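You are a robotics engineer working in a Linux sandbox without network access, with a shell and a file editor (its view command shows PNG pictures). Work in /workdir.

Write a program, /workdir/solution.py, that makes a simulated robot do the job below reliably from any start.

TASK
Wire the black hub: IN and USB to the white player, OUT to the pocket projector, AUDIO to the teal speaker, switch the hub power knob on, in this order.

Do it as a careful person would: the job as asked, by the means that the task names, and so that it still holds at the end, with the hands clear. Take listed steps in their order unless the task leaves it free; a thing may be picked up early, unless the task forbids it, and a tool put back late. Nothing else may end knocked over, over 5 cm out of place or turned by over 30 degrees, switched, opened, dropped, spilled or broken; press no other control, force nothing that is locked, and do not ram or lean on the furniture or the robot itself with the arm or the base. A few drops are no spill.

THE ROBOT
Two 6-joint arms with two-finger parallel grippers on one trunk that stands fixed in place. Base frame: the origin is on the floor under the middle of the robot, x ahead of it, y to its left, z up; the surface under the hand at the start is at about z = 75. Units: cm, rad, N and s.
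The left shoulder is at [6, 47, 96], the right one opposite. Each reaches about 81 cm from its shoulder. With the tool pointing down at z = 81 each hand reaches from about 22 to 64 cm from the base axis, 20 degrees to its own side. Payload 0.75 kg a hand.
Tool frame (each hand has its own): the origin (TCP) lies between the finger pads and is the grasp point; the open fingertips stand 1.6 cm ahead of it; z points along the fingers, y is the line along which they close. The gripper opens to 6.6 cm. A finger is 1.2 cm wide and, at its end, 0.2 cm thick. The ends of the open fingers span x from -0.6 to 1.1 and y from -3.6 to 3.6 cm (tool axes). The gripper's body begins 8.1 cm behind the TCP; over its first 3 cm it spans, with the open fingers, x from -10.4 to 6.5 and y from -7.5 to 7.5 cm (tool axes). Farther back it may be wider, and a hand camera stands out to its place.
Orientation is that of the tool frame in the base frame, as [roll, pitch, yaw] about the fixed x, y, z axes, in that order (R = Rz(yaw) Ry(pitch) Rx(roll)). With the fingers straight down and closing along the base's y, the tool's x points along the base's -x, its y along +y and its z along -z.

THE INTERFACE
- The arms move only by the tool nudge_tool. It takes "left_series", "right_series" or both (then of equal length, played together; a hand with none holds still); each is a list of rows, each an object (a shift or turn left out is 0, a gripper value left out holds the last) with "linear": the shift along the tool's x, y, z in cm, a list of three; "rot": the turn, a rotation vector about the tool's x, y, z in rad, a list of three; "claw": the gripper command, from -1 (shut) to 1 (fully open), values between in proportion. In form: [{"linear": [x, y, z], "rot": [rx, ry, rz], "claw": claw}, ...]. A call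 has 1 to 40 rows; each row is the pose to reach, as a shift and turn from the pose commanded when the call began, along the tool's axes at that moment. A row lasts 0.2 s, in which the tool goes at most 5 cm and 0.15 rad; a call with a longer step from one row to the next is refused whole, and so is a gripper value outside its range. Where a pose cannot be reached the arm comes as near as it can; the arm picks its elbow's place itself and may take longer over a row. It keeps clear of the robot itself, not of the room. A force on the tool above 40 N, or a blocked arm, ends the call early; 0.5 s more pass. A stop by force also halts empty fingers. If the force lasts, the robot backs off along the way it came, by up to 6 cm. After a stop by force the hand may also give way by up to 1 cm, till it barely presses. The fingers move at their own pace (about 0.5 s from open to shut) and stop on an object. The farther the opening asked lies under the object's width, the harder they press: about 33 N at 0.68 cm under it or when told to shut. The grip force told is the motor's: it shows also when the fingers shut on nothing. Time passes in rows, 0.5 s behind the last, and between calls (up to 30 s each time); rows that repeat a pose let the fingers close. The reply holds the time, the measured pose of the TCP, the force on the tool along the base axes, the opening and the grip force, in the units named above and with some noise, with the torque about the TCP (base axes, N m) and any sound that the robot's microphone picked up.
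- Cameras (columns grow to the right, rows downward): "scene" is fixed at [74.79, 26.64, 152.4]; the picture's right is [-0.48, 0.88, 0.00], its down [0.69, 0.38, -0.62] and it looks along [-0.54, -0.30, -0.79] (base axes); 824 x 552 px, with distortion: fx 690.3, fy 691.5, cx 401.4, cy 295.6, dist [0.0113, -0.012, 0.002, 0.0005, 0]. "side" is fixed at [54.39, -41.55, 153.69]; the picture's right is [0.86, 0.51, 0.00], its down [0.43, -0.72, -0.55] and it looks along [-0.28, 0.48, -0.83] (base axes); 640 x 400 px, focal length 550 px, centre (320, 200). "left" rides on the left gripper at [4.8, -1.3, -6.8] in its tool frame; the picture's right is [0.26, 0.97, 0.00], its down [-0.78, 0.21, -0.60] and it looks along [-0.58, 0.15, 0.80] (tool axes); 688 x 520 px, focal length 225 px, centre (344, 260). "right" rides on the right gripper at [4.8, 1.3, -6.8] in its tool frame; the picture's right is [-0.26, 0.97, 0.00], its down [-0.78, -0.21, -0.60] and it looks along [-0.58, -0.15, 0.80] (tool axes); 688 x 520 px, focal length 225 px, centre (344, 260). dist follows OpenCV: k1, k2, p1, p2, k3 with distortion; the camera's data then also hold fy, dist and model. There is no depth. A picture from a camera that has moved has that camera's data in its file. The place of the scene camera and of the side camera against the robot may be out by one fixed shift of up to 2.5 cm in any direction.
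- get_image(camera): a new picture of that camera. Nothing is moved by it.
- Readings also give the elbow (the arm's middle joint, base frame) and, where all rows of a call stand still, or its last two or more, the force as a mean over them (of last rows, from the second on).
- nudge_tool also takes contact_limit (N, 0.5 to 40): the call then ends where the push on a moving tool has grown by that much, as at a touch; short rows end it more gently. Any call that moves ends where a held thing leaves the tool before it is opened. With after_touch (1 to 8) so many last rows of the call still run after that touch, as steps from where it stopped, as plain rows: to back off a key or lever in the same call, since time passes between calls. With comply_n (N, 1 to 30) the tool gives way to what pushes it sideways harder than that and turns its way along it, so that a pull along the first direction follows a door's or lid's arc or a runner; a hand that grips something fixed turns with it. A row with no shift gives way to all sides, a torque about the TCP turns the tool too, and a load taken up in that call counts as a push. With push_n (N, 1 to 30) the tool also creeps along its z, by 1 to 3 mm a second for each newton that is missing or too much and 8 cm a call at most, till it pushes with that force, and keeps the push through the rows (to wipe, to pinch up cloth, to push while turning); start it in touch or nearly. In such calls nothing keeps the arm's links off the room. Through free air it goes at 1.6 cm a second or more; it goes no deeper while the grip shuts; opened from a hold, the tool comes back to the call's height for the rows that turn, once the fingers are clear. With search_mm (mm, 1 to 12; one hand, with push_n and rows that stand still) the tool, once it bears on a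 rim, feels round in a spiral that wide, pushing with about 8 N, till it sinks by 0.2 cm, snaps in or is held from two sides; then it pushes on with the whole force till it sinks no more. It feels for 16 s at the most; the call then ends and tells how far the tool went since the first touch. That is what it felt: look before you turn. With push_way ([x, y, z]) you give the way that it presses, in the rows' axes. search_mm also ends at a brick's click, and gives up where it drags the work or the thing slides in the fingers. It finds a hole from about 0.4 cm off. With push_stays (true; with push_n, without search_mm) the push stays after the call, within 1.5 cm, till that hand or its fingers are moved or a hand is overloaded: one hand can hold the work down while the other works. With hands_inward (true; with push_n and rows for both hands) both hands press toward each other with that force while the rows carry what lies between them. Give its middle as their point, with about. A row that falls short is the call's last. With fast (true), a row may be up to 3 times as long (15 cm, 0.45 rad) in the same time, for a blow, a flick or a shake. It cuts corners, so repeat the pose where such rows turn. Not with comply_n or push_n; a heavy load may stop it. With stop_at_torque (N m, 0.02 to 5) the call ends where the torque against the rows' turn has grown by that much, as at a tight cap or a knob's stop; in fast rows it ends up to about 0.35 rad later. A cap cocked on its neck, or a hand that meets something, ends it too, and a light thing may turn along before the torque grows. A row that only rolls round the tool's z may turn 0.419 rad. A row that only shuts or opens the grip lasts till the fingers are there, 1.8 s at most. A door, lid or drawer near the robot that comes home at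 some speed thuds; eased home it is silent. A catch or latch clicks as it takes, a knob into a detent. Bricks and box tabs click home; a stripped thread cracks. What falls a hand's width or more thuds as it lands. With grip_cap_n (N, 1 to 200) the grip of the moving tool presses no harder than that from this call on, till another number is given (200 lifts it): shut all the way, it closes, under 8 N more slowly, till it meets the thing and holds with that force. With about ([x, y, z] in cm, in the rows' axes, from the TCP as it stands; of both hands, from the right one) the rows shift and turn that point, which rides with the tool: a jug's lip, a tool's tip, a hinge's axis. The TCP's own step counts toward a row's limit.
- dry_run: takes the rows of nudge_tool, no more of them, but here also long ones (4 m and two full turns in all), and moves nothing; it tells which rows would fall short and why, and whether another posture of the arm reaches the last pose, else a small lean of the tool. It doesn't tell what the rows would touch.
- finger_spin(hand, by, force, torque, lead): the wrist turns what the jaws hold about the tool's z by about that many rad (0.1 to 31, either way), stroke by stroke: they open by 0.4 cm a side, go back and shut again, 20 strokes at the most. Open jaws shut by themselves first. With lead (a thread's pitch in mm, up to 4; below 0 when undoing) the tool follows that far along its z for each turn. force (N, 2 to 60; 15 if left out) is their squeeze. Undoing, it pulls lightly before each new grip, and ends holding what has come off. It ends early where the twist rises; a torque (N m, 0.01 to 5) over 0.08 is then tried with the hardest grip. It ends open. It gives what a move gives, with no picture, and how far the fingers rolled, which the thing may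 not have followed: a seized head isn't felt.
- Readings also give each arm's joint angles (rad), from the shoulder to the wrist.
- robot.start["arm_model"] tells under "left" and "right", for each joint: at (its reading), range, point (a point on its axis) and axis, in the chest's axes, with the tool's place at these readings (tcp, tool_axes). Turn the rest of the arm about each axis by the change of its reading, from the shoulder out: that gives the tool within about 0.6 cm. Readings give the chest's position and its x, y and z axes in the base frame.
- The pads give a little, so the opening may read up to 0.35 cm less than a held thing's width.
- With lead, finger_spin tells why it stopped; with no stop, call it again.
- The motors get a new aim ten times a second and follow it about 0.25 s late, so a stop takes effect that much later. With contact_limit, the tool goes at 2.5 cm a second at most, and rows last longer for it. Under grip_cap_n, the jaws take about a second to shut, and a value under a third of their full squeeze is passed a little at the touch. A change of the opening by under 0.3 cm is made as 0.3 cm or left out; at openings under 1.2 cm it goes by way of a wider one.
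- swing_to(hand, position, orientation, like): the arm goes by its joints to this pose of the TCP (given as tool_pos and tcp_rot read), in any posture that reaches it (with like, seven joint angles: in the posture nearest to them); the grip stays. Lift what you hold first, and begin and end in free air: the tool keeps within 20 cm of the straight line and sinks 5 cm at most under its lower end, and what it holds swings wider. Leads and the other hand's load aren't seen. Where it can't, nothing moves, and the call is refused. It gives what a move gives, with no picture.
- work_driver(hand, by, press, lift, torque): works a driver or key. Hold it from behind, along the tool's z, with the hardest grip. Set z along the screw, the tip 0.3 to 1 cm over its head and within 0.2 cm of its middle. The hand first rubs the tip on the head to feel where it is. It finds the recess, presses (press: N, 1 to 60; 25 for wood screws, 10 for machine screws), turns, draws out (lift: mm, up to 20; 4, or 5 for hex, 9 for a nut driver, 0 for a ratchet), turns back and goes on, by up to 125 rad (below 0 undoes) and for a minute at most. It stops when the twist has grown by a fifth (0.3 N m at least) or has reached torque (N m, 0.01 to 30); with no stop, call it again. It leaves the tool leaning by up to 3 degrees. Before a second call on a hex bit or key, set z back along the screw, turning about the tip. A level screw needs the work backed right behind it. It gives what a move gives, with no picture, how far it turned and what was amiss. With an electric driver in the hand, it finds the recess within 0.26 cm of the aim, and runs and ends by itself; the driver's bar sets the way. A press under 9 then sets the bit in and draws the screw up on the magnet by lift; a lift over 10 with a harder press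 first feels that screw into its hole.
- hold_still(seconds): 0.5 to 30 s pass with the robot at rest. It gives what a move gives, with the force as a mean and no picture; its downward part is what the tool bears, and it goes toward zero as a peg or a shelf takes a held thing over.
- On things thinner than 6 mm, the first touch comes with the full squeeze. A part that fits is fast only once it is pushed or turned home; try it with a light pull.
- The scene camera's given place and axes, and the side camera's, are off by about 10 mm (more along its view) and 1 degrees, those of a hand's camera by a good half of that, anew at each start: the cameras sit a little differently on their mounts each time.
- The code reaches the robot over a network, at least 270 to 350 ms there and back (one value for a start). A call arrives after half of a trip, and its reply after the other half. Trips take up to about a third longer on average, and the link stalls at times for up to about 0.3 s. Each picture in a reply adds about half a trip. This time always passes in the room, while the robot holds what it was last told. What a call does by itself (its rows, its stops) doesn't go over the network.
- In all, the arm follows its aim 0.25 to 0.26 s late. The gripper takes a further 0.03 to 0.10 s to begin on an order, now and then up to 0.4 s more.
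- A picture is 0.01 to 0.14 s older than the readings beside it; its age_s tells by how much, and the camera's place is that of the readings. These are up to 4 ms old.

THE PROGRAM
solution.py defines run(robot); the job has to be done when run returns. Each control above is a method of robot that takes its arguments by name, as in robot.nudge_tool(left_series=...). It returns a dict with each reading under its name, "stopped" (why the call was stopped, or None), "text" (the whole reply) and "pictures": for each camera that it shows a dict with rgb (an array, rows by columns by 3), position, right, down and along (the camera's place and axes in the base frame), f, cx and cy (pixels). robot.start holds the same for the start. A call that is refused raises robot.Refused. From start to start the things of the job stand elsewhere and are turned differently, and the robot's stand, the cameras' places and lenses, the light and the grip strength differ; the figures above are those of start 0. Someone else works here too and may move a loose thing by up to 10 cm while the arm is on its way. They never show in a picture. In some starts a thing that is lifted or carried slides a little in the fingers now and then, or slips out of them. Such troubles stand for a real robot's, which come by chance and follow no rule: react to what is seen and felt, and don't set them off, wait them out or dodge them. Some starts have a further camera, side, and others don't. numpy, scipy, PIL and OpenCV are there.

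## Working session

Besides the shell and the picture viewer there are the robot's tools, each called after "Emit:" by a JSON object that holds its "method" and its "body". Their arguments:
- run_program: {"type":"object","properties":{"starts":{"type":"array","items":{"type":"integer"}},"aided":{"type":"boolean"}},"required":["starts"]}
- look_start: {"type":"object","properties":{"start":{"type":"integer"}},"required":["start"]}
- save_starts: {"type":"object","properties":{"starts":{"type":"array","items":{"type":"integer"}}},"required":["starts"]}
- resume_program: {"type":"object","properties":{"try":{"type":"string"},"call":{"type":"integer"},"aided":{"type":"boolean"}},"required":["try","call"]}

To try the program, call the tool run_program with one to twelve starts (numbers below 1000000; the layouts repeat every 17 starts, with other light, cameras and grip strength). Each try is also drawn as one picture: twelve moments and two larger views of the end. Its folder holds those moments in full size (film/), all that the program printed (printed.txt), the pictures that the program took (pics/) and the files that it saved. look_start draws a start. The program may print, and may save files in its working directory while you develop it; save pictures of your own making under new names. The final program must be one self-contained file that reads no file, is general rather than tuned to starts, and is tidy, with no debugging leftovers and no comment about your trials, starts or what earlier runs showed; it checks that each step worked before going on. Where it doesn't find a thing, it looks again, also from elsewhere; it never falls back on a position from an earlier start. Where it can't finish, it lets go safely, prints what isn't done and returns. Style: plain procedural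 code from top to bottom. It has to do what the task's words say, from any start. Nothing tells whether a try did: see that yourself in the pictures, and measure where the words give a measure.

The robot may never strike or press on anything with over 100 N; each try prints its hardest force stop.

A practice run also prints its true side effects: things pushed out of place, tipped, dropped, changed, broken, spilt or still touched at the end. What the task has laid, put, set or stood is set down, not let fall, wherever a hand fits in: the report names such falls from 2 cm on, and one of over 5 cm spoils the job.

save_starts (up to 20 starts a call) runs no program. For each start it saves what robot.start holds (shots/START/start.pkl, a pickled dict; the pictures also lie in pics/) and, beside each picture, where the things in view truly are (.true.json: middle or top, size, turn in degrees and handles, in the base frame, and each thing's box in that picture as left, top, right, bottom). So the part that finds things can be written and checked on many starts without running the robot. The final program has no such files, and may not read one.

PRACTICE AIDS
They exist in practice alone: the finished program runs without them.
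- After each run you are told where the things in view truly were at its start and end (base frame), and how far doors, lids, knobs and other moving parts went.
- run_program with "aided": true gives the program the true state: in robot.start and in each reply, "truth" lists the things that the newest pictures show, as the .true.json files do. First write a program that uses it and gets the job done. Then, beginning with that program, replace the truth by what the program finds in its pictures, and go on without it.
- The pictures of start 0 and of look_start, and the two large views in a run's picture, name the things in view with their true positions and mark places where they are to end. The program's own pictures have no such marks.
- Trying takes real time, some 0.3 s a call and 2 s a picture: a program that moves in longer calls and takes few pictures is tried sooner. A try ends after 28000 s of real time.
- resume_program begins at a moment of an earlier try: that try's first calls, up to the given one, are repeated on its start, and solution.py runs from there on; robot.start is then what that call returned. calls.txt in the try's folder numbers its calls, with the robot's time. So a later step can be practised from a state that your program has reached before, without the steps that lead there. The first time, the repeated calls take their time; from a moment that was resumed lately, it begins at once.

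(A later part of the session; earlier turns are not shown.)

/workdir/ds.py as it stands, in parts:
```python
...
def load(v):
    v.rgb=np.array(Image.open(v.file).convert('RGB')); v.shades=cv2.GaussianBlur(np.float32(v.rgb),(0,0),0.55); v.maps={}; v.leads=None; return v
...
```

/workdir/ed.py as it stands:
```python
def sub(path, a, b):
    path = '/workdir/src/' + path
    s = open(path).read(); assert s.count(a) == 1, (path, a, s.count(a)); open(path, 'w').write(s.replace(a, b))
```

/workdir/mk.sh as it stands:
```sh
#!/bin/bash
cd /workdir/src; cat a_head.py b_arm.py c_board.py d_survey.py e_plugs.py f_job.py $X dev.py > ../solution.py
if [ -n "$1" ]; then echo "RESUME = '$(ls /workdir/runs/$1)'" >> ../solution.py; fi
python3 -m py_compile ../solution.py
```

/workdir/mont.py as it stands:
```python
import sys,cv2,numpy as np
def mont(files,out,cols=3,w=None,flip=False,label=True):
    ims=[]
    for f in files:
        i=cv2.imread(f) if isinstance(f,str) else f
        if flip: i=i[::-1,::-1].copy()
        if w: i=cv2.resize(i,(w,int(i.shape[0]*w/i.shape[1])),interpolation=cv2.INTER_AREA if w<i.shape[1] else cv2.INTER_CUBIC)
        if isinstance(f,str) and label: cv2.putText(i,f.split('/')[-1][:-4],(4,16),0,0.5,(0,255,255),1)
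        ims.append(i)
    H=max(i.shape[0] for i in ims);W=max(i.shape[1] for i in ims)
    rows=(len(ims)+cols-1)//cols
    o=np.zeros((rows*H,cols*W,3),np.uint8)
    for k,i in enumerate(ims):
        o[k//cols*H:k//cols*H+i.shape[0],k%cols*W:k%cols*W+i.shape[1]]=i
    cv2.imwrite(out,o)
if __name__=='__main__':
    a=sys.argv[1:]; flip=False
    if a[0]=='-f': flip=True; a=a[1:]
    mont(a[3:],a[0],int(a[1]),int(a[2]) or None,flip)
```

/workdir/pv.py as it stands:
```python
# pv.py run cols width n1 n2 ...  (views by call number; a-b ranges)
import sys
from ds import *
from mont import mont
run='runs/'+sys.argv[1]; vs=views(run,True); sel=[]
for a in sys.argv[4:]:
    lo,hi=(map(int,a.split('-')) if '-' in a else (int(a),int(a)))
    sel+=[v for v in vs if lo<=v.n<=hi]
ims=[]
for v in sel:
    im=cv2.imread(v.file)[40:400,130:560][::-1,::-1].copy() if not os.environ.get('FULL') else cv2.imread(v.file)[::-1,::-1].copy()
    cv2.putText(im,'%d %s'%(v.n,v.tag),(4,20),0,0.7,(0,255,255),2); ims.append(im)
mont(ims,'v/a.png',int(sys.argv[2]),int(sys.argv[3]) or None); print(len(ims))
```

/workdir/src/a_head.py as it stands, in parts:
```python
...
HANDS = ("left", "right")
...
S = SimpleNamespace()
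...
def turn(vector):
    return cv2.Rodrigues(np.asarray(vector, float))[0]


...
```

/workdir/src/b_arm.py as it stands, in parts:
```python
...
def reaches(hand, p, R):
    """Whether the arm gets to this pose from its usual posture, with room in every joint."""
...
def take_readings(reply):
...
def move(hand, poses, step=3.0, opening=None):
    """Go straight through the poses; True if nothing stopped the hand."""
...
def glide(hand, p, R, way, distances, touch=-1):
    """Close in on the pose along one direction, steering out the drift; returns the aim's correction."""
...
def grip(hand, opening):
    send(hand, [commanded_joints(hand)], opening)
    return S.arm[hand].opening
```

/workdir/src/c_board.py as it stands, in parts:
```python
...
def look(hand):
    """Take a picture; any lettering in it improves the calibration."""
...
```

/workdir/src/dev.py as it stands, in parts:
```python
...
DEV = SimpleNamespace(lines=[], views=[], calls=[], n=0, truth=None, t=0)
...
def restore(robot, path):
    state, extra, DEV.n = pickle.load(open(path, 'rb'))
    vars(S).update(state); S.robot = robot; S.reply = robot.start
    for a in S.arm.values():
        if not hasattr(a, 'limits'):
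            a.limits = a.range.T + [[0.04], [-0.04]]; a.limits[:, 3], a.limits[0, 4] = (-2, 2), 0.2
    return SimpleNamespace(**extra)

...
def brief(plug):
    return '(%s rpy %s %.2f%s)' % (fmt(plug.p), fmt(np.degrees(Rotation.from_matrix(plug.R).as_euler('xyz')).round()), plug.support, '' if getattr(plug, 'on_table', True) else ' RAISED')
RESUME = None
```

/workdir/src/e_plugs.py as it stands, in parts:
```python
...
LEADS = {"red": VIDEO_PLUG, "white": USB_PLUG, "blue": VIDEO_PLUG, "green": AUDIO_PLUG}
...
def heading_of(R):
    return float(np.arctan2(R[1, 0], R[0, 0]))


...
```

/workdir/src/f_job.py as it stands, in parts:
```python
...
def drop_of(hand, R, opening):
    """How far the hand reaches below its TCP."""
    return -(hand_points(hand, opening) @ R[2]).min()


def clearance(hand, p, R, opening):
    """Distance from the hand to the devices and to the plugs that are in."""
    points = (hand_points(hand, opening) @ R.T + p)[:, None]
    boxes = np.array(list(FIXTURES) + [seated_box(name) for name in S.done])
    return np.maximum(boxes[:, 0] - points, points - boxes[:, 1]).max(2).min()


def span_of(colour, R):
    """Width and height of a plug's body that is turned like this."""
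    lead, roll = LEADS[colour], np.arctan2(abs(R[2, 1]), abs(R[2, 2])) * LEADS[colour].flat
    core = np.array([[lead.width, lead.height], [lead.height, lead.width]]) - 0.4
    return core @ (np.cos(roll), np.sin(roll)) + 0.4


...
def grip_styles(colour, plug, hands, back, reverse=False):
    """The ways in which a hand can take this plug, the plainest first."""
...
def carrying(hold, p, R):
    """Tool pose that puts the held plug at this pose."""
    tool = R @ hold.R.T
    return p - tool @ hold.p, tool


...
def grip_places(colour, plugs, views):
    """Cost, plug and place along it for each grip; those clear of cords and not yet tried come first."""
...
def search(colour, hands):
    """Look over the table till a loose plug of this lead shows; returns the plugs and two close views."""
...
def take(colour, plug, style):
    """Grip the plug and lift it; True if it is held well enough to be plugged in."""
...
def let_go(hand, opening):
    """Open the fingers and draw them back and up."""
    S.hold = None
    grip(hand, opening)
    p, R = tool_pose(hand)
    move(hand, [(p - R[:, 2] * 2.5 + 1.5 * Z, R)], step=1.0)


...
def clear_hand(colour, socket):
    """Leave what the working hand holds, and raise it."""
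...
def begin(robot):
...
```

```bash
cd /workdir; FULL=1 python3 pv.py 019_start253 3 600 161 165 174 184 188 207 211 230 253 ; ls runs/019_start253/film; ls runs/019_start253/pics | head -3
```

```text
9
00_0s.png
01_30s.png
02_69s.png
03_98s.png
04_145s.png
05_180s.png
06_253s.png
07_329s.png
08_452s.png
09_564s.png
10_737s.png
11_777s.png
000_left.json
000_left.png
000_right.json
```

View /workdir/v/a.png

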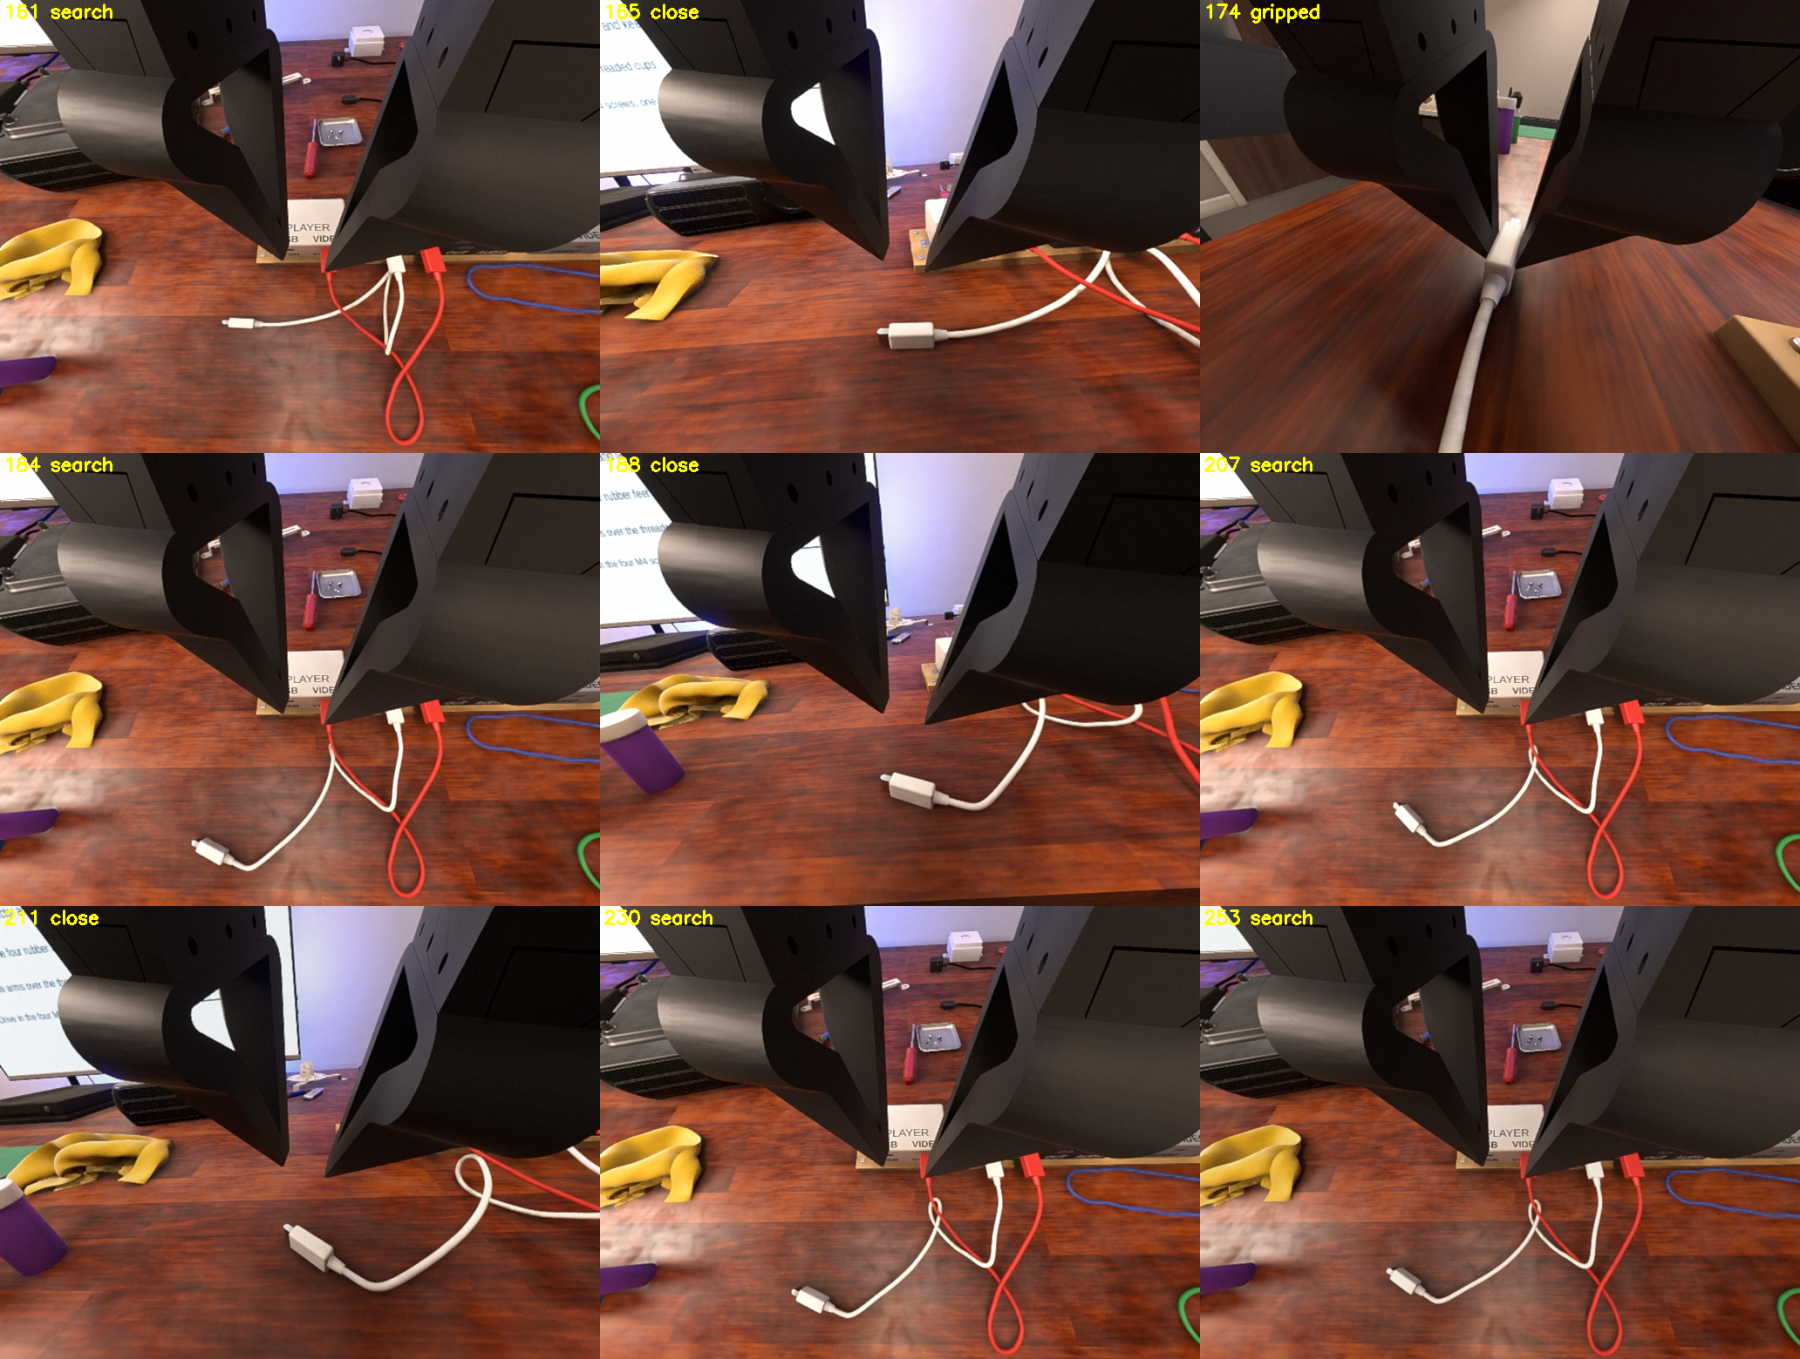

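View /workdir/runs/019_start253/film.png

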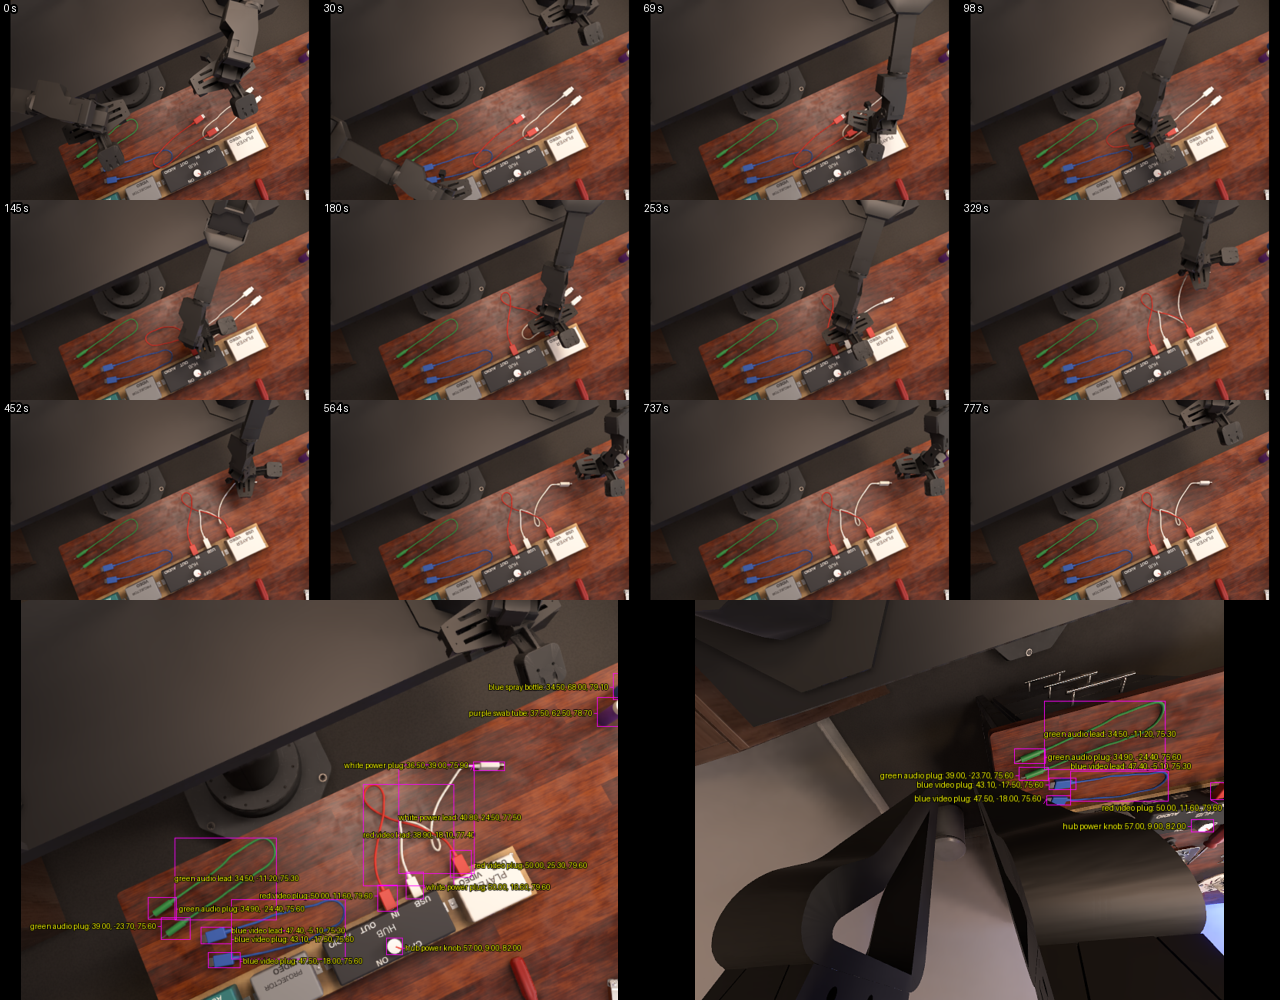

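```bash
cd /workdir; cat > src/x7.py <<'E'

LEANS = [float(x) for x in "LEANLIST".split()]
def run(robot):
    begin(robot)
    colour, socket = "white", "player USB"
    S.grips = []
    for lean in LEANS:
        try:
            plugs, views = search(colour, ("left",))
            _, plug, back = grip_places(colour, plugs, views)[0]
            print('lies', brief(plug))
            if abs(plug.R[2, 1]) < 0.5: break
            style = next(grip_styles(colour, plug, ("left",), back))
            take(colour, plug, style)
            hand = "left"
            R = turn(heading_of(plug.R) * Z) @ turn((np.pi / 2 + lean) * X)
            p, R = carrying(S.hold, np.r_[plug.p[:2], span_of(colour, R)[1] / 2 + 0.1], R)
            need = drop_of(hand, R, LEADS[colour].width + 1.2) + 0.2
            print('lean', lean, 'z', p[2].round(2), need.round(2), 'reach', reaches(hand, p, R), 'clear', clearance(hand, p, R, 2.5).round(2))
            p[2] = max(p[2], need)
            if not reaches(hand, p, R):
                R = turn(heading_of(plug.R) * Z) @ turn((np.pi / 2) * X)
                p, R = carrying(S.hold, np.r_[plug.p[:2], span_of(colour, R)[1] / 2 + 0.1], R)
            move(hand, [(p + 6 * Z, R), (p + 1.5 * Z, R)], step=1.5)
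            glide(hand, p, R, -Z, (0.6, 0))
            DEV.tag = 'laid'; look(hand)
            grip(hand, 2.9)
            DEV.tag = 'opened'; look(hand)
            let_go(hand, 2.9)
            DEV.tag = 'left'; look(hand)
            clear_hand(colour, socket)
        except Miss as m:
            print('miss', m); clear_hand(colour, socket)
    else:
        print('lies', *map(brief, search(colour, ("left",))[0]))
E
sed 's/LEANLIST/-0.75 0.75/' src/x7.py > src/x7a.py; X=x7a.py ./mk.sh 019_start253/mark_white_159.pkl; grep -n "def look\b" -A32 src/c_board.py; cat src/d_survey.py
```

```text
206:def look(hand):
207-    """Take a picture; any lettering in it improves the calibration."""
208-    picture = S.robot.get_image(camera=hand)["pictures"][hand]
209-    arm = S.arm[hand]
210-    R = picture_axes(picture) @ arm.eye_axes.T
211-    q = inverse(hand, picture["position"] - R @ arm.eye, R, arm.q)
212-    arm.q = arm.q if q is None else q
213-    p, R, rates = camera_at(hand, arm.q)
214-    view = SimpleNamespace(p=p, R=R, f=picture["f"], centre=np.array([picture["cx"], picture["cy"]]),
215-                           shades=cv2.GaussianBlur(np.float32(picture["rgb"]), (0, 0), 0.55), maps={}, leads=None,
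216-                           hand=hand, q=arm.q, opening=arm.opening)
217-    seen, information = register(picture["rgb"], view, rates @ S.doubt @ rates.T + 16 * PICTURE_NOISE)
218-    view.true = seen
219-    if seen is not None:
220-        note("off", seen.p - p, np.degrees(turn_of(seen.R @ R.T)))
221-    if seen is not None:
222-        weight = information @ np.linalg.inv(np.eye(6) + PICTURE_NOISE @ information)
223-        S.sightings.append((hand, arm.q, SimpleNamespace(p=seen.p, R=seen.R), weight))
224-        calibrate()
225-        view.p, view.R, _ = camera_at(hand, arm.q)
226-    keep(view)
227-    return view
228-


# ---------------------------------------------------------------- survey

def look_at(hand, target, distance, R, opening=None):
    """A picture with the target in the open part of the view, short of the fingertips."""
    p = np.asarray(target, float) - R @ (S.arm[hand].eye + distance * np.array([-0.12, 0, 1]))
    move(hand, [within_reach(hand, p, R, REACH - 1)], opening=opening)
    return look(hand)


def park(hand):
    """Up and to the hand's own side, clear of the work and of the other arm."""
    p, R = tool_pose(hand)
    move(hand, [((p[0], p[1], max(p[2], 16)), R), to_board(np.array([24, 36 * SIDE[hand], 100.0]), tool_axes())])


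def find_board(hand):
    """Look over the table from one place after another till the lettering shows."""
    for x, y in ((48, 6), (46, 18), (38, 6), (46, -4), (56, 14), (38, 26)):
        if not S.sightings:
            S.guess[:2] = S.fit[:2] = x, (y - 4) * SIDE[hand]
        look_at(hand, to_board(np.array([x, y * SIDE[hand], 80.0]), np.eye(3))[0], 28, tool_axes(0, 0.3), 2.0)
        if any(sighting[0] == hand for sighting in S.sightings):
            return
    raise Trouble(f"the {hand} hand's camera does not find the hub")


def survey(hand):
    """Views of the lettering from varied postures calibrate this arm and its camera."""
    DEV.tag = 'survey'
    find_board(hand)
    side = SIDE[hand]
    for y, distance, heading, tilt, lean in ((9, 21, 0, 0.45, 0), (10, 18, -0.8, 0.3, 0), (7, 17, 0.7, 0.35, -0.1),
                                             (14, 18, 0, 0, -0.4), (16, 16, 0, 0.6, 0.3), (6, 15, -0.3, 0.55, 0),
                                             (19, 16, 0.1, 0.1, 0)):
        look_at(hand, (1, y * side, 5.5), distance, tool_axes(heading * side, tilt, lean * side))
    note('fit', hand, len(S.sightings), S.fit[:4], np.degrees(errors_of(hand)[0]), errors_of(hand)[1], np.degrees(errors_of(hand)[2]))
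    if sum(sighting[0] == hand for sighting in S.sightings) < 4:
        raise Trouble(f"the {hand} hand's camera sees too little of the lettering")
```

Emit:
{"method": "resume_program", "body": {"try": "019_start253", "call": 159, "aided": true}}

```text
start 253: the program ran to its end; ended at 309 s after 32 calls; force stops 0; side effects: none; picture: runs/020_start253/film.png
truly, at the start (base frame, cm): red video lead middle [46.9, 6.8, 75.7]; red video plug middle [47.4, 20.4, 75.6], turned 5.0 degrees; red video plug middle [41.4, 18.1, 75.6], turned 10.0 degrees; white power lead middle [45.3, 26.7, 75.3]; white power plug middle [44.0, 39.6, 75.5], turned 15.0 degrees; white power plug middle [40.0, 38.5, 75.5], turned 15.0 degrees; blue video lead middle [47.4, -5.1, 75.3]; blue video plug middle [47.5, -18.0, 75.6], turned 165.0 degrees; blue video plug middle [43.1, -17.5, 75.6], turned 172.0 degrees; green audio lead middle [34.5, -11.2, 75.3]; green audio plug middle [39.0, -23.7, 75.6], turned -169.0 degrees; green audio plug middle [34.9, -24.4, 75.6], turned -169.0 degrees; hub power knob middle [57.0, 9.0, 82.0], turned to 0.0 degrees (shut 0.0, open 90.0); video lead plug middle [67.0, -2.0, 75.5], turned 0.0 degrees
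truly, at the end (base frame, cm): red video lead middle [39.3, 17.8, 77.4]; red video plug middle [50.0, 25.3, 79.6], turned -90.0 degrees; red video plug middle [50.0, 11.6, 79.6], turned -91.0 degrees; white power lead middle [44.8, 20.0, 76.4]; white power plug middle [43.3, 36.2, 75.5], turned 9.0 degrees; white power plug middle [50.0, 16.5, 79.6], turned -90.0 degrees; blue video lead middle [47.4, -5.1, 75.3]; blue video plug middle [47.5, -18.0, 75.6], turned 165.0 degrees; blue video plug middle [43.1, -17.5, 75.6], turned 172.0 degrees; green audio lead middle [34.5, -11.2, 75.3]; green audio plug middle [39.0, -23.7, 75.6], turned -169.0 degrees; green audio plug middle [34.9, -24.4, 75.6], turned -169.0 degrees; hub power knob middle [57.0, 9.0, 82.0], turned to 0.0 degrees (shut 0.0, open 90.0); purple swab tube middle [37.5, 62.5, 78.7], turned -90.0 degrees; blue spray bottle middle [34.5, 68.0, 79.1], turned -90.0 degrees; lens cap middle [68.3, 56.7, 82.2], turned -78.0 degrees
truly, parts that move: hub power knob turns from 0 (shut) to 90 (open) degrees: 0 at the start, 0 to 0 on the way, 0 at the end; focus ring turns from 0 (shut) to 120 (open) degrees: 20 at the start, 20 to 20 on the way, 20 at the end
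lies ([-9.05 29.72 0.88] rpy [-89 0 87] 0.96 RAISED)
lean -0.75 z 1.83 2.76 reach False clear 5.31
lies ([-8.76 28.94 0.58] rpy [-3 0 99] 0.88 RAISED)
cpu 6
```

```bash
cd /workdir; cat runs/020_start253/notes.txt | cut -c1-200 | grep -v -E "place|register|off"; python3 pv.py 020_start253 4 430 160-200
```

```text
161 259s search white ([-9.21 30.04 0.55] rpy [-0 -0 88] 0.58)
165 266s close white ([-9.05 29.72 0.88] rpy [-89 0 87] 0.96 RAISED)
167 274s near ([-9.07 29.72 0.87] rpy [-91 1 88] 0.81 RAISED) moved [-0.01 0 -0.01] || est-true [0.16 -0.03 0.09] yaw 107 tilt 90
168 276s glide 2.20 [-0.09 -0.12 0.02] [0 0 0]
169 278s glide 1.20 [-0.11 -0.08 -0.02] [0.04 0.05 -0.01]
170 279s glide 0.50 [0.03 -0.08 -0.04] [0.11 0.1 0]
171 280s glide 0 [-0.08 -0.13 -0.03] [0.08 0.14 0.02]
172 280s down ([-9.08 29.77 0.84] rpy [-89 1 87] 0.41 RAISED) moved [-0.01 0.04 -0.03] || est-true [0.14 0.02 0.08] yaw 107 tilt 90
174 282s gripped 0.98 prior [-1.16 0 1.72] fit [-1.1 0.12 1.64] [0.08 0.14 0] 0.50 || est-true [0.17 -0.07 0.03] yaw 248 tilt 90
177 289s glide 0.60 [-0.28 -0.17 -0.18] [0 0 0]
178 290s glide 0 [-0.18 -0.2 0.13] [0.11 0.07 0.07]
187 302s search white ([-8.78 29.1 0.55] rpy [-0 -0 99] 0.91)
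191 308s close white ([-8.76 28.94 0.58] rpy [-3 0 99] 0.88 RAISED)
12
```

View /workdir/v/a.png

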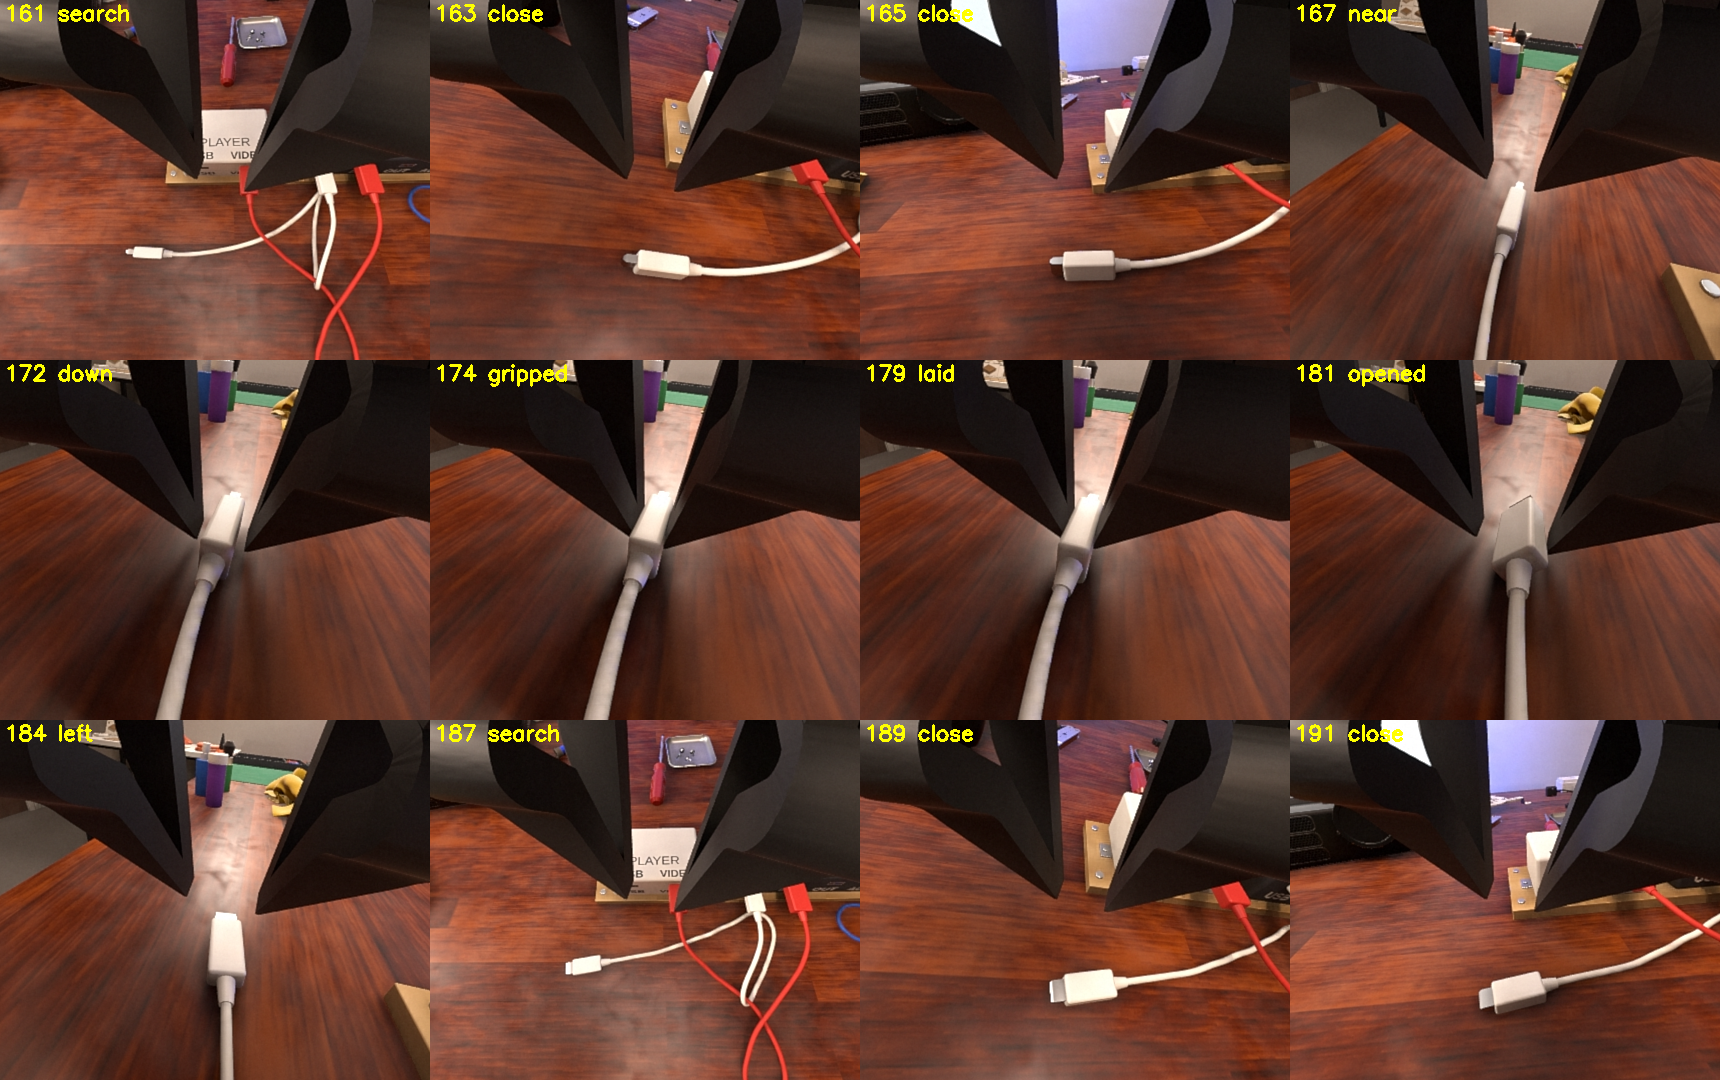

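```bash
cd /workdir; python3 - <<'E'
from ed import sub
sub('dev.py', """    for a in S.arm.values():
        if not hasattr(a, 'limits'):""", """    if UPTO:
        import os
        calls = pickle.load(open(os.path.dirname(path) + '/dev.pkl', 'rb'))['calls']
        for name, kw, r in calls[DEV.n:UPTO]:
            for h in HANDS:
                if h + '_series' in kw:
                    (p, R), row = S.arm[h].command, kw[h + '_series'][-1]
                    S.arm[h].command = p + R @ row['linear'], R @ turn(row['rot'])
            if name == 'nudge_tool': take_readings(r)
        DEV.n = UPTO
    for a in S.arm.values():
        if not hasattr(a, 'limits'):""")
sub('dev.py', "RESUME = None", "RESUME = UPTO = None")
E
cat > mk.sh <<'E'
#!/bin/bash
cd /workdir/src; cat a_head.py b_arm.py c_board.py d_survey.py e_plugs.py f_job.py $X dev.py > ../solution.py
if [ -n "$1" ]; then echo "RESUME = '$(ls /workdir/runs/$1)'" >> ../solution.py; fi
if [ -n "$2" ]; then echo "UPTO = $2" >> ../solution.py; fi
python3 -m py_compile ../solution.py
E
cat > src/x7.py <<'E'

LEANS = [float(x) for x in "LEANLIST".split()]
def run(robot):
    begin(robot)
    colour, socket = "white", "player USB"
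    S.grips = []
    for lean in LEANS:
        try:
            plugs, views = search(colour, ("left",))
            _, plug, back = grip_places(colour, plugs, views)[0]
            print('lies', brief(plug))
            if abs(plug.R[2, 1]) < 0.5: break
            style = next(grip_styles(colour, plug, ("left",), back))
            take(colour, plug, style)
            hand = "left"
            R = turn(heading_of(plug.R) * Z) @ turn((np.pi / 2) * X)
            p, R = carrying(S.hold, np.r_[min(plug.p[0], -8), plug.p[1], span_of(colour, R)[1] / 2 + 0.1], R)
            move(hand, [(p + 6 * Z, R), (p + 1.5 * Z, R)], step=1.5)
            glide(hand, p, R, -Z, (0.6, 0))
            DEV.tag = 'laid'; look(hand)
            grip(hand, 3.2)
            DEV.tag = 'opened'; look(hand)
            p[2] = drop_of(hand, R, 3.2) + 1.2
            glide(hand, p + lean * 1.6 * R[:, 1], R, lean * R[:, 1], (1.0, 0))
            DEV.tag = 'half'; look(hand)
            glide(hand, p + lean * 3.0 * R[:, 1], R, lean * R[:, 1], (0.7, 0))
            DEV.tag = 'swept'; look(hand)
            let_go(hand, 3.2)
            DEV.tag = 'left'; look(hand)
            clear_hand(colour, socket)
        except Miss as m:
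            print('miss', m); clear_hand(colour, socket)
    else:
        print('lies', *map(brief, search(colour, ("left",))[0]))
E
sed 's/LEANLIST/1 -1 1 -1/' src/x7.py > src/x7a.py; X=x7a.py ./mk.sh 019_start253/mark_white_159.pkl 228; sed -n 222,232p runs/019_start253/calls.txt | cut -c1-150
```

```text
222 373.4 s nudge_tool
223 378.3 s nudge_tool
224 379.5 s nudge_tool
225 380.7 s nudge_tool
226 381.9 s nudge_tool
227 383.8 s nudge_tool
228 385.2 s nudge_tool
229 388.3 s nudge_tool
230 388.6 s get_image
231 392.0 s nudge_tool
232 392.3 s get_image
```

Emit:
{"method": "resume_program", "body": {"try": "019_start253", "call": 228, "aided": true}}

```text
start 253: the program ran to its end; ended at 591 s after 134 calls; force stops 0; side effects: none; picture: runs/021_start253/film.png
truly, at the start (base frame, cm): red video lead middle [46.9, 6.8, 75.7]; red video plug middle [47.4, 20.4, 75.6], turned 5.0 degrees; red video plug middle [41.4, 18.1, 75.6], turned 10.0 degrees; white power lead middle [45.3, 26.7, 75.3]; white power plug middle [44.0, 39.6, 75.5], turned 15.0 degrees; white power plug middle [40.0, 38.5, 75.5], turned 15.0 degrees; blue video lead middle [47.4, -5.1, 75.3]; blue video plug middle [47.5, -18.0, 75.6], turned 165.0 degrees; blue video plug middle [43.1, -17.5, 75.6], turned 172.0 degrees; green audio lead middle [34.5, -11.2, 75.3]; green audio plug middle [39.0, -23.7, 75.6], turned -169.0 degrees; green audio plug middle [34.9, -24.4, 75.6], turned -169.0 degrees; hub power knob middle [57.0, 9.0, 82.0], turned to 0.0 degrees (shut 0.0, open 90.0); video lead plug middle [67.0, -2.0, 75.5], turned 0.0 degrees
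truly, at the end (base frame, cm): red video lead middle [38.9, 18.0, 77.4]; red video plug middle [50.0, 25.3, 79.6], turned -89.0 degrees; red video plug middle [50.0, 11.6, 79.6], turned -91.0 degrees; white power lead middle [40.7, 24.2, 77.5]; white power plug middle [36.7, 38.2, 75.9], turned 149.0 degrees; white power plug middle [50.0, 16.5, 79.6], turned -91.0 degrees; blue video lead middle [47.4, -5.1, 75.3]; blue video plug middle [47.5, -18.0, 75.6], turned 165.0 degrees; blue video plug middle [43.1, -17.5, 75.6], turned 172.0 degrees; green audio lead middle [34.5, -11.2, 75.3]; green audio plug middle [39.0, -23.7, 75.6], turned -169.0 degrees; green audio plug middle [34.9, -24.4, 75.6], turned -169.0 degrees; hub power knob middle [57.0, 9.0, 82.0], turned to 0.0 degrees (shut 0.0, open 90.0); purple swab tube middle [37.5, 62.5, 78.7], turned -90.0 degrees; blue spray bottle middle [34.5, 68.0, 79.1], turned -90.0 degrees; green lens brush middle [37.5, 73.2, 79.4], turned -90.0 degrees
truly, parts that move: hub power knob turns from 0 (shut) to 90 (open) degrees: 0 at the start, 0 to 0 on the way, 0 at the end; focus ring turns from 0 (shut) to 120 (open) degrees: 20 at the start, 20 to 20 on the way, 20 at the end
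lies ([-14.86 33.01 0.92] rpy [-89 -1 62] 0.99 RAISED)
lies ([-16.91 32.93 1] rpy [-90 -0 75] 0.97 RAISED)
lies ([-14.7 31.74 1.06] rpy [-95 -0 63] 0.97 RAISED)
lies ([-16.37 31.93 0.99] rpy [-102 -1 75] 0.96 RAISED)
lies ([-14.16 30.71 0.91] rpy [-99 -0 59] 0.98 RAISED)
cpu 18
```

```bash
cd /workdir; python3 - <<'E'
import subprocess
from ds import *
vs=views('runs/021_start253',True)
sel=[str(v.n) for v in vs if v.tag in ('laid','opened','half','swept','left')][:10]+[str(v.n) for v in vs if v.tag=='search'][:5]
subprocess.run(['python3','pv.py','021_start253','5','380']+sel)
E
```

```text
15
```

View /workdir/v/a.png

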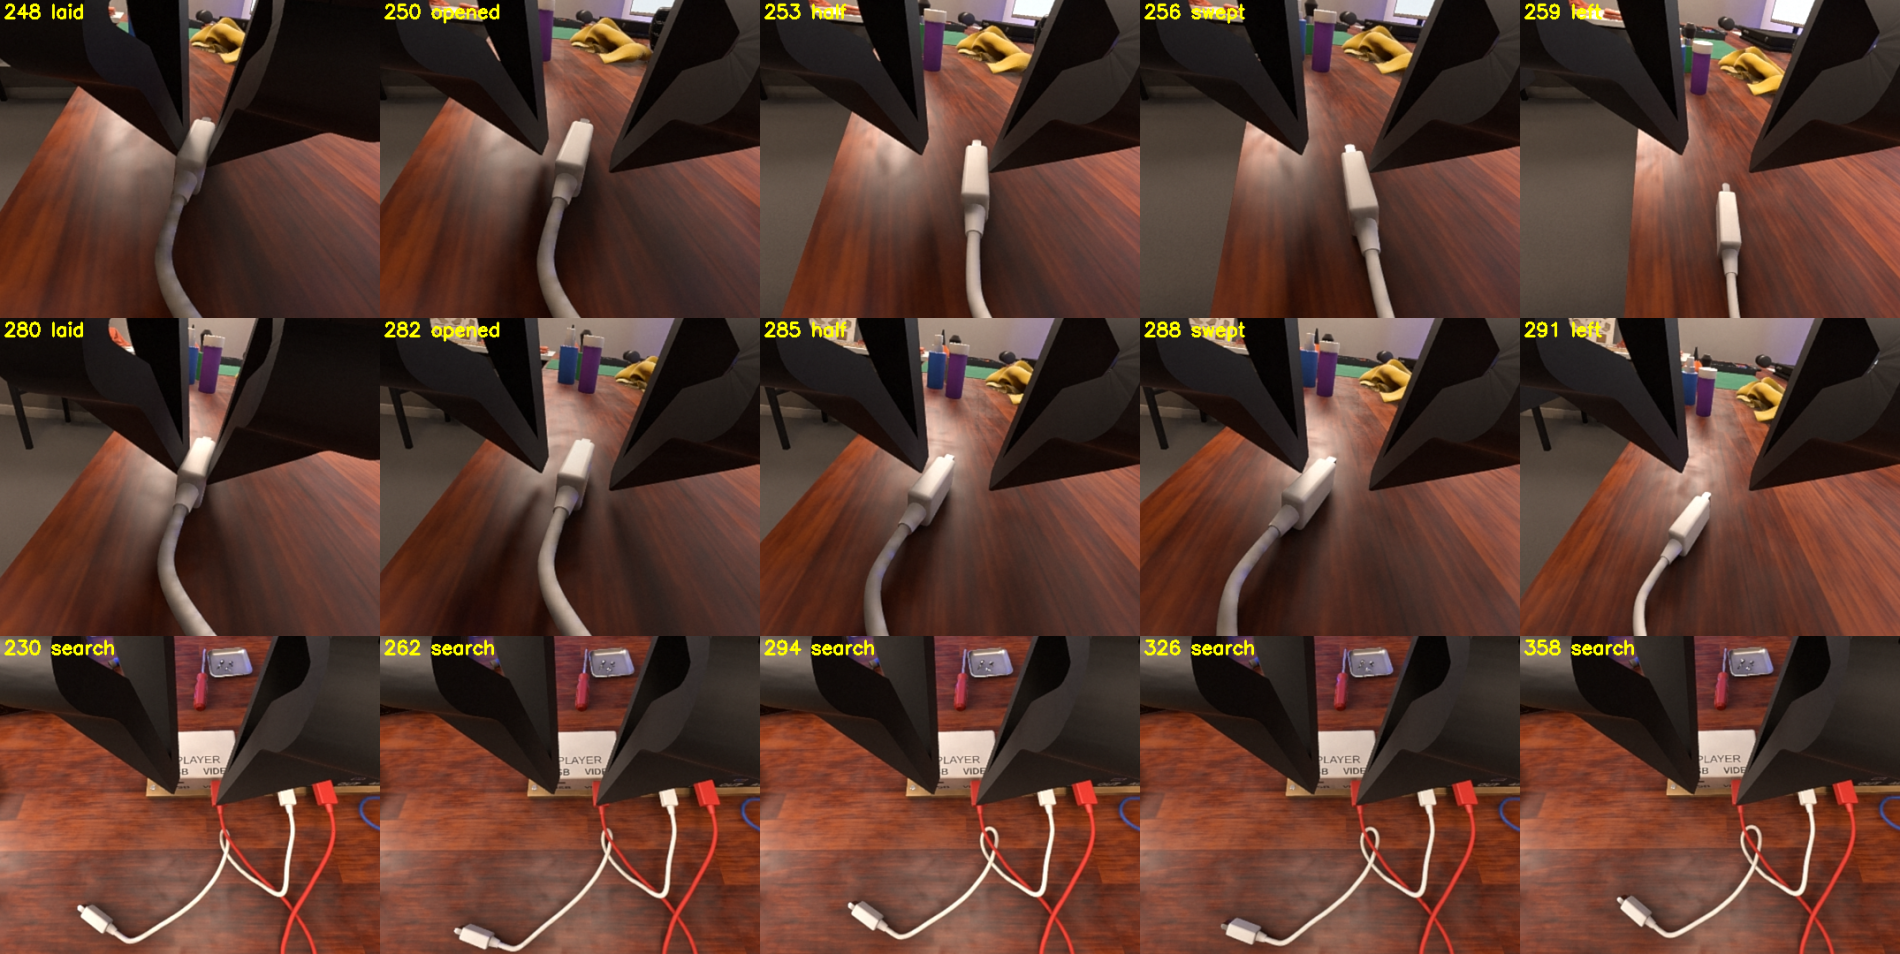

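```bash
cd /workdir; cat > src/x7.py <<'E'

LEANS = [tuple(map(float, x.split(','))) for x in "LEANLIST".split()]
def run(robot):
    begin(robot)
    colour, socket = "white", "player USB"
    S.grips = []
    for lean, heading, x, y in LEANS:
        try:
            plugs, views = search(colour, ("left",))
            _, plug, back = grip_places(colour, plugs, views)[0]
            print('lies', brief(plug))
            if abs(plug.R[2, 1]) < 0.4: break
            style = next(grip_styles(colour, plug, ("left",), back))
            if take(colour, plug, style): print('held flat'); break
            hand = "left"
            R = turn(heading * Z) @ turn((np.pi / 2 + lean) * X)
            p, R = carrying(S.hold, np.r_[x, y, span_of(colour, R)[1] / 2 + 0.1], R)
            need = drop_of(hand, R, LEADS[colour].width + 0.6) + 0.2
            print('lean', lean, 'z', p[2].round(2), need.round(2), 'reach', reaches(hand, p, R), 'clear', clearance(hand, p, R, 2.5).round(2))
            p[2] = max(p[2], need)
            move(hand, [(p + 7.9 * Z, R)], step=1.5)
            DEV.tag = 'high'; look(hand)
            move(hand, [(p + 1.5 * Z, R)], step=1.5)
            glide(hand, p, R, -Z, (0.6, 0))
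            DEV.tag = 'laid'; look(hand)
            grip(hand, 2.3)
            DEV.tag = 'opened'; look(hand)
            let_go(hand, 2.3)
            DEV.tag = 'left'; look(hand)
            clear_hand(colour, socket)
        except Miss as m:
            print('miss', m); clear_hand(colour, socket)
    else:
        print('lies', *map(brief, search(colour, ("left",))[0]))
E
sed 's/LEANLIST/-0.7,0,-9,27 -0.7,0,-9,27 -0.7,0,-9,27/' src/x7.py > src/x7a.py; X=x7a.py ./mk.sh 019_start253/mark_white_159.pkl 228
cat > tags.py <<'E'
import subprocess, sys
from ds import *
vs=views('runs/'+sys.argv[1],True)
tags=sys.argv[4].split(',')
sel=[str(v.n) for v in vs if v.tag in tags][:int(sys.argv[5]) if len(sys.argv)>5 else 99]
subprocess.run(['python3','pv.py',sys.argv[1],sys.argv[2],sys.argv[3]]+sel)
E
```

```text
(no output)
```

Emit:
{"method": "resume_program", "body": {"try": "019_start253", "call": 228}}

```text
start 253: the program ran to its end; ended at 540 s after 95 calls; force stops 0; side effects: none; picture: runs/022_start253/film.png
truly, at the start (base frame, cm): red video lead middle [46.9, 6.8, 75.7]; red video plug middle [47.4, 20.4, 75.6], turned 5.0 degrees; red video plug middle [41.4, 18.1, 75.6], turned 10.0 degrees; white power lead middle [45.3, 26.7, 75.3]; white power plug middle [44.0, 39.6, 75.5], turned 15.0 degrees; white power plug middle [40.0, 38.5, 75.5], turned 15.0 degrees; blue video lead middle [47.4, -5.1, 75.3]; blue video plug middle [47.5, -18.0, 75.6], turned 165.0 degrees; blue video plug middle [43.1, -17.5, 75.6], turned 172.0 degrees; green audio lead middle [34.5, -11.2, 75.3]; green audio plug middle [39.0, -23.7, 75.6], turned -169.0 degrees; green audio plug middle [34.9, -24.4, 75.6], turned -169.0 degrees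; hub power knob middle [57.0, 9.0, 82.0], turned to 0.0 degrees (shut 0.0, open 90.0); video lead plug middle [67.0, -2.0, 75.5], turned 0.0 degrees
truly, at the end (base frame, cm): red video lead middle [38.9, 18.0, 77.4]; red video plug middle [50.0, 25.3, 79.6], turned -89.0 degrees; red video plug middle [50.0, 11.6, 79.6], turned -91.0 degrees; white power lead middle [41.4, 23.5, 77.3]; white power plug middle [40.9, 35.9, 76.1], turned 120.0 degrees; white power plug middle [50.0, 16.5, 79.6], turned -91.0 degrees; blue video lead middle [47.4, -5.1, 75.3]; blue video plug middle [47.5, -18.0, 75.6], turned 165.0 degrees; blue video plug middle [43.1, -17.5, 75.6], turned 172.0 degrees; green audio lead middle [34.5, -11.2, 75.3]; green audio plug middle [39.0, -23.7, 75.6], turned -169.0 degrees; green audio plug middle [34.9, -24.4, 75.6], turned -169.0 degrees; hub power knob middle [57.0, 9.0, 82.0], turned to 0.0 degrees (shut 0.0, open 90.0); purple swab tube middle [37.5, 62.5, 78.7], turned -90.0 degrees; blue spray bottle middle [34.5, 68.0, 79.1], turned -90.0 degrees; lens cap middle [68.3, 56.7, 82.2], turned -78.0 degrees
truly, parts that move: hub power knob turns from 0 (shut) to 90 (open) degrees: 0 at the start, 0 to 0 on the way, 0 at the end
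lies ([-14.86 33.02 0.92] rpy [-89 -0 62] 0.99 RAISED)
lean -0.7 z 1.87 2.56 reach True clear 7.89
lies ([-9.6 27.59 1.23] rpy [53 -3 31] 0.96 RAISED)
lean -0.7 z 1.79 2.56 reach True clear 7.8
lies ([-9.75 27.3 1.08] rpy [50 -0 28] 0.96 RAISED)
lean -0.7 z 2.1 2.56 reach True clear 8.08
lies ([-9.37 27.8 1.19] rpy [48 -1 28] 0.96 RAISED)
cpu 16
```

```bash
cd /workdir; python3 tags.py 022_start253 6 320 near,gripped,high,laid,opened,left; grep -E "gripped|near|down" runs/022_start253/notes.txt | cut -c1-160
```

```text
18
236 403s near ([-14.84 32.99 0.85] rpy [-91 1 62] 0.87 RAISED) moved [0.03 -0.03 -0.07]
241 409s down ([-14.87 32.94 0.91] rpy [-91 0 62] 0.76 RAISED) moved [-0.03 -0.05 0.07]
243 411s gripped 0.98 prior [-1.01 0 1.55] fit [-1.02 0.11 1.55] [-0.13 -0.33 -0.19] 0.60
264 449s near ([-9.53 27.57 1.17] rpy [54 -2 31] 0.97 RAISED) moved [0.07 -0.02 -0.06]
269 455s down ([-9.54 27.55 1.19] rpy [54 -3 31] 0.84 RAISED) moved [-0.01 -0.02 0.01]
271 457s gripped 0.99 prior [-0.7 0 1.32] fit [-0.72 0.13 1.31] [0.33 -0.21 -0.11] 0.64
292 495s near ([-9.68 27.29 1.05] rpy [51 0 28] 0.99 RAISED) moved [0.07 -0.01 -0.03]
297 501s down ([-9.69 27.29 1.05] rpy [51 -0 28] 0.86 RAISED) moved [-0.01 -0 0.01]
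304 509s gripped 1.00 prior [-1.05 0 1.92] fit [-0.98 0.13 1.86] [1.16 -0.09 0.32] 0.75
```

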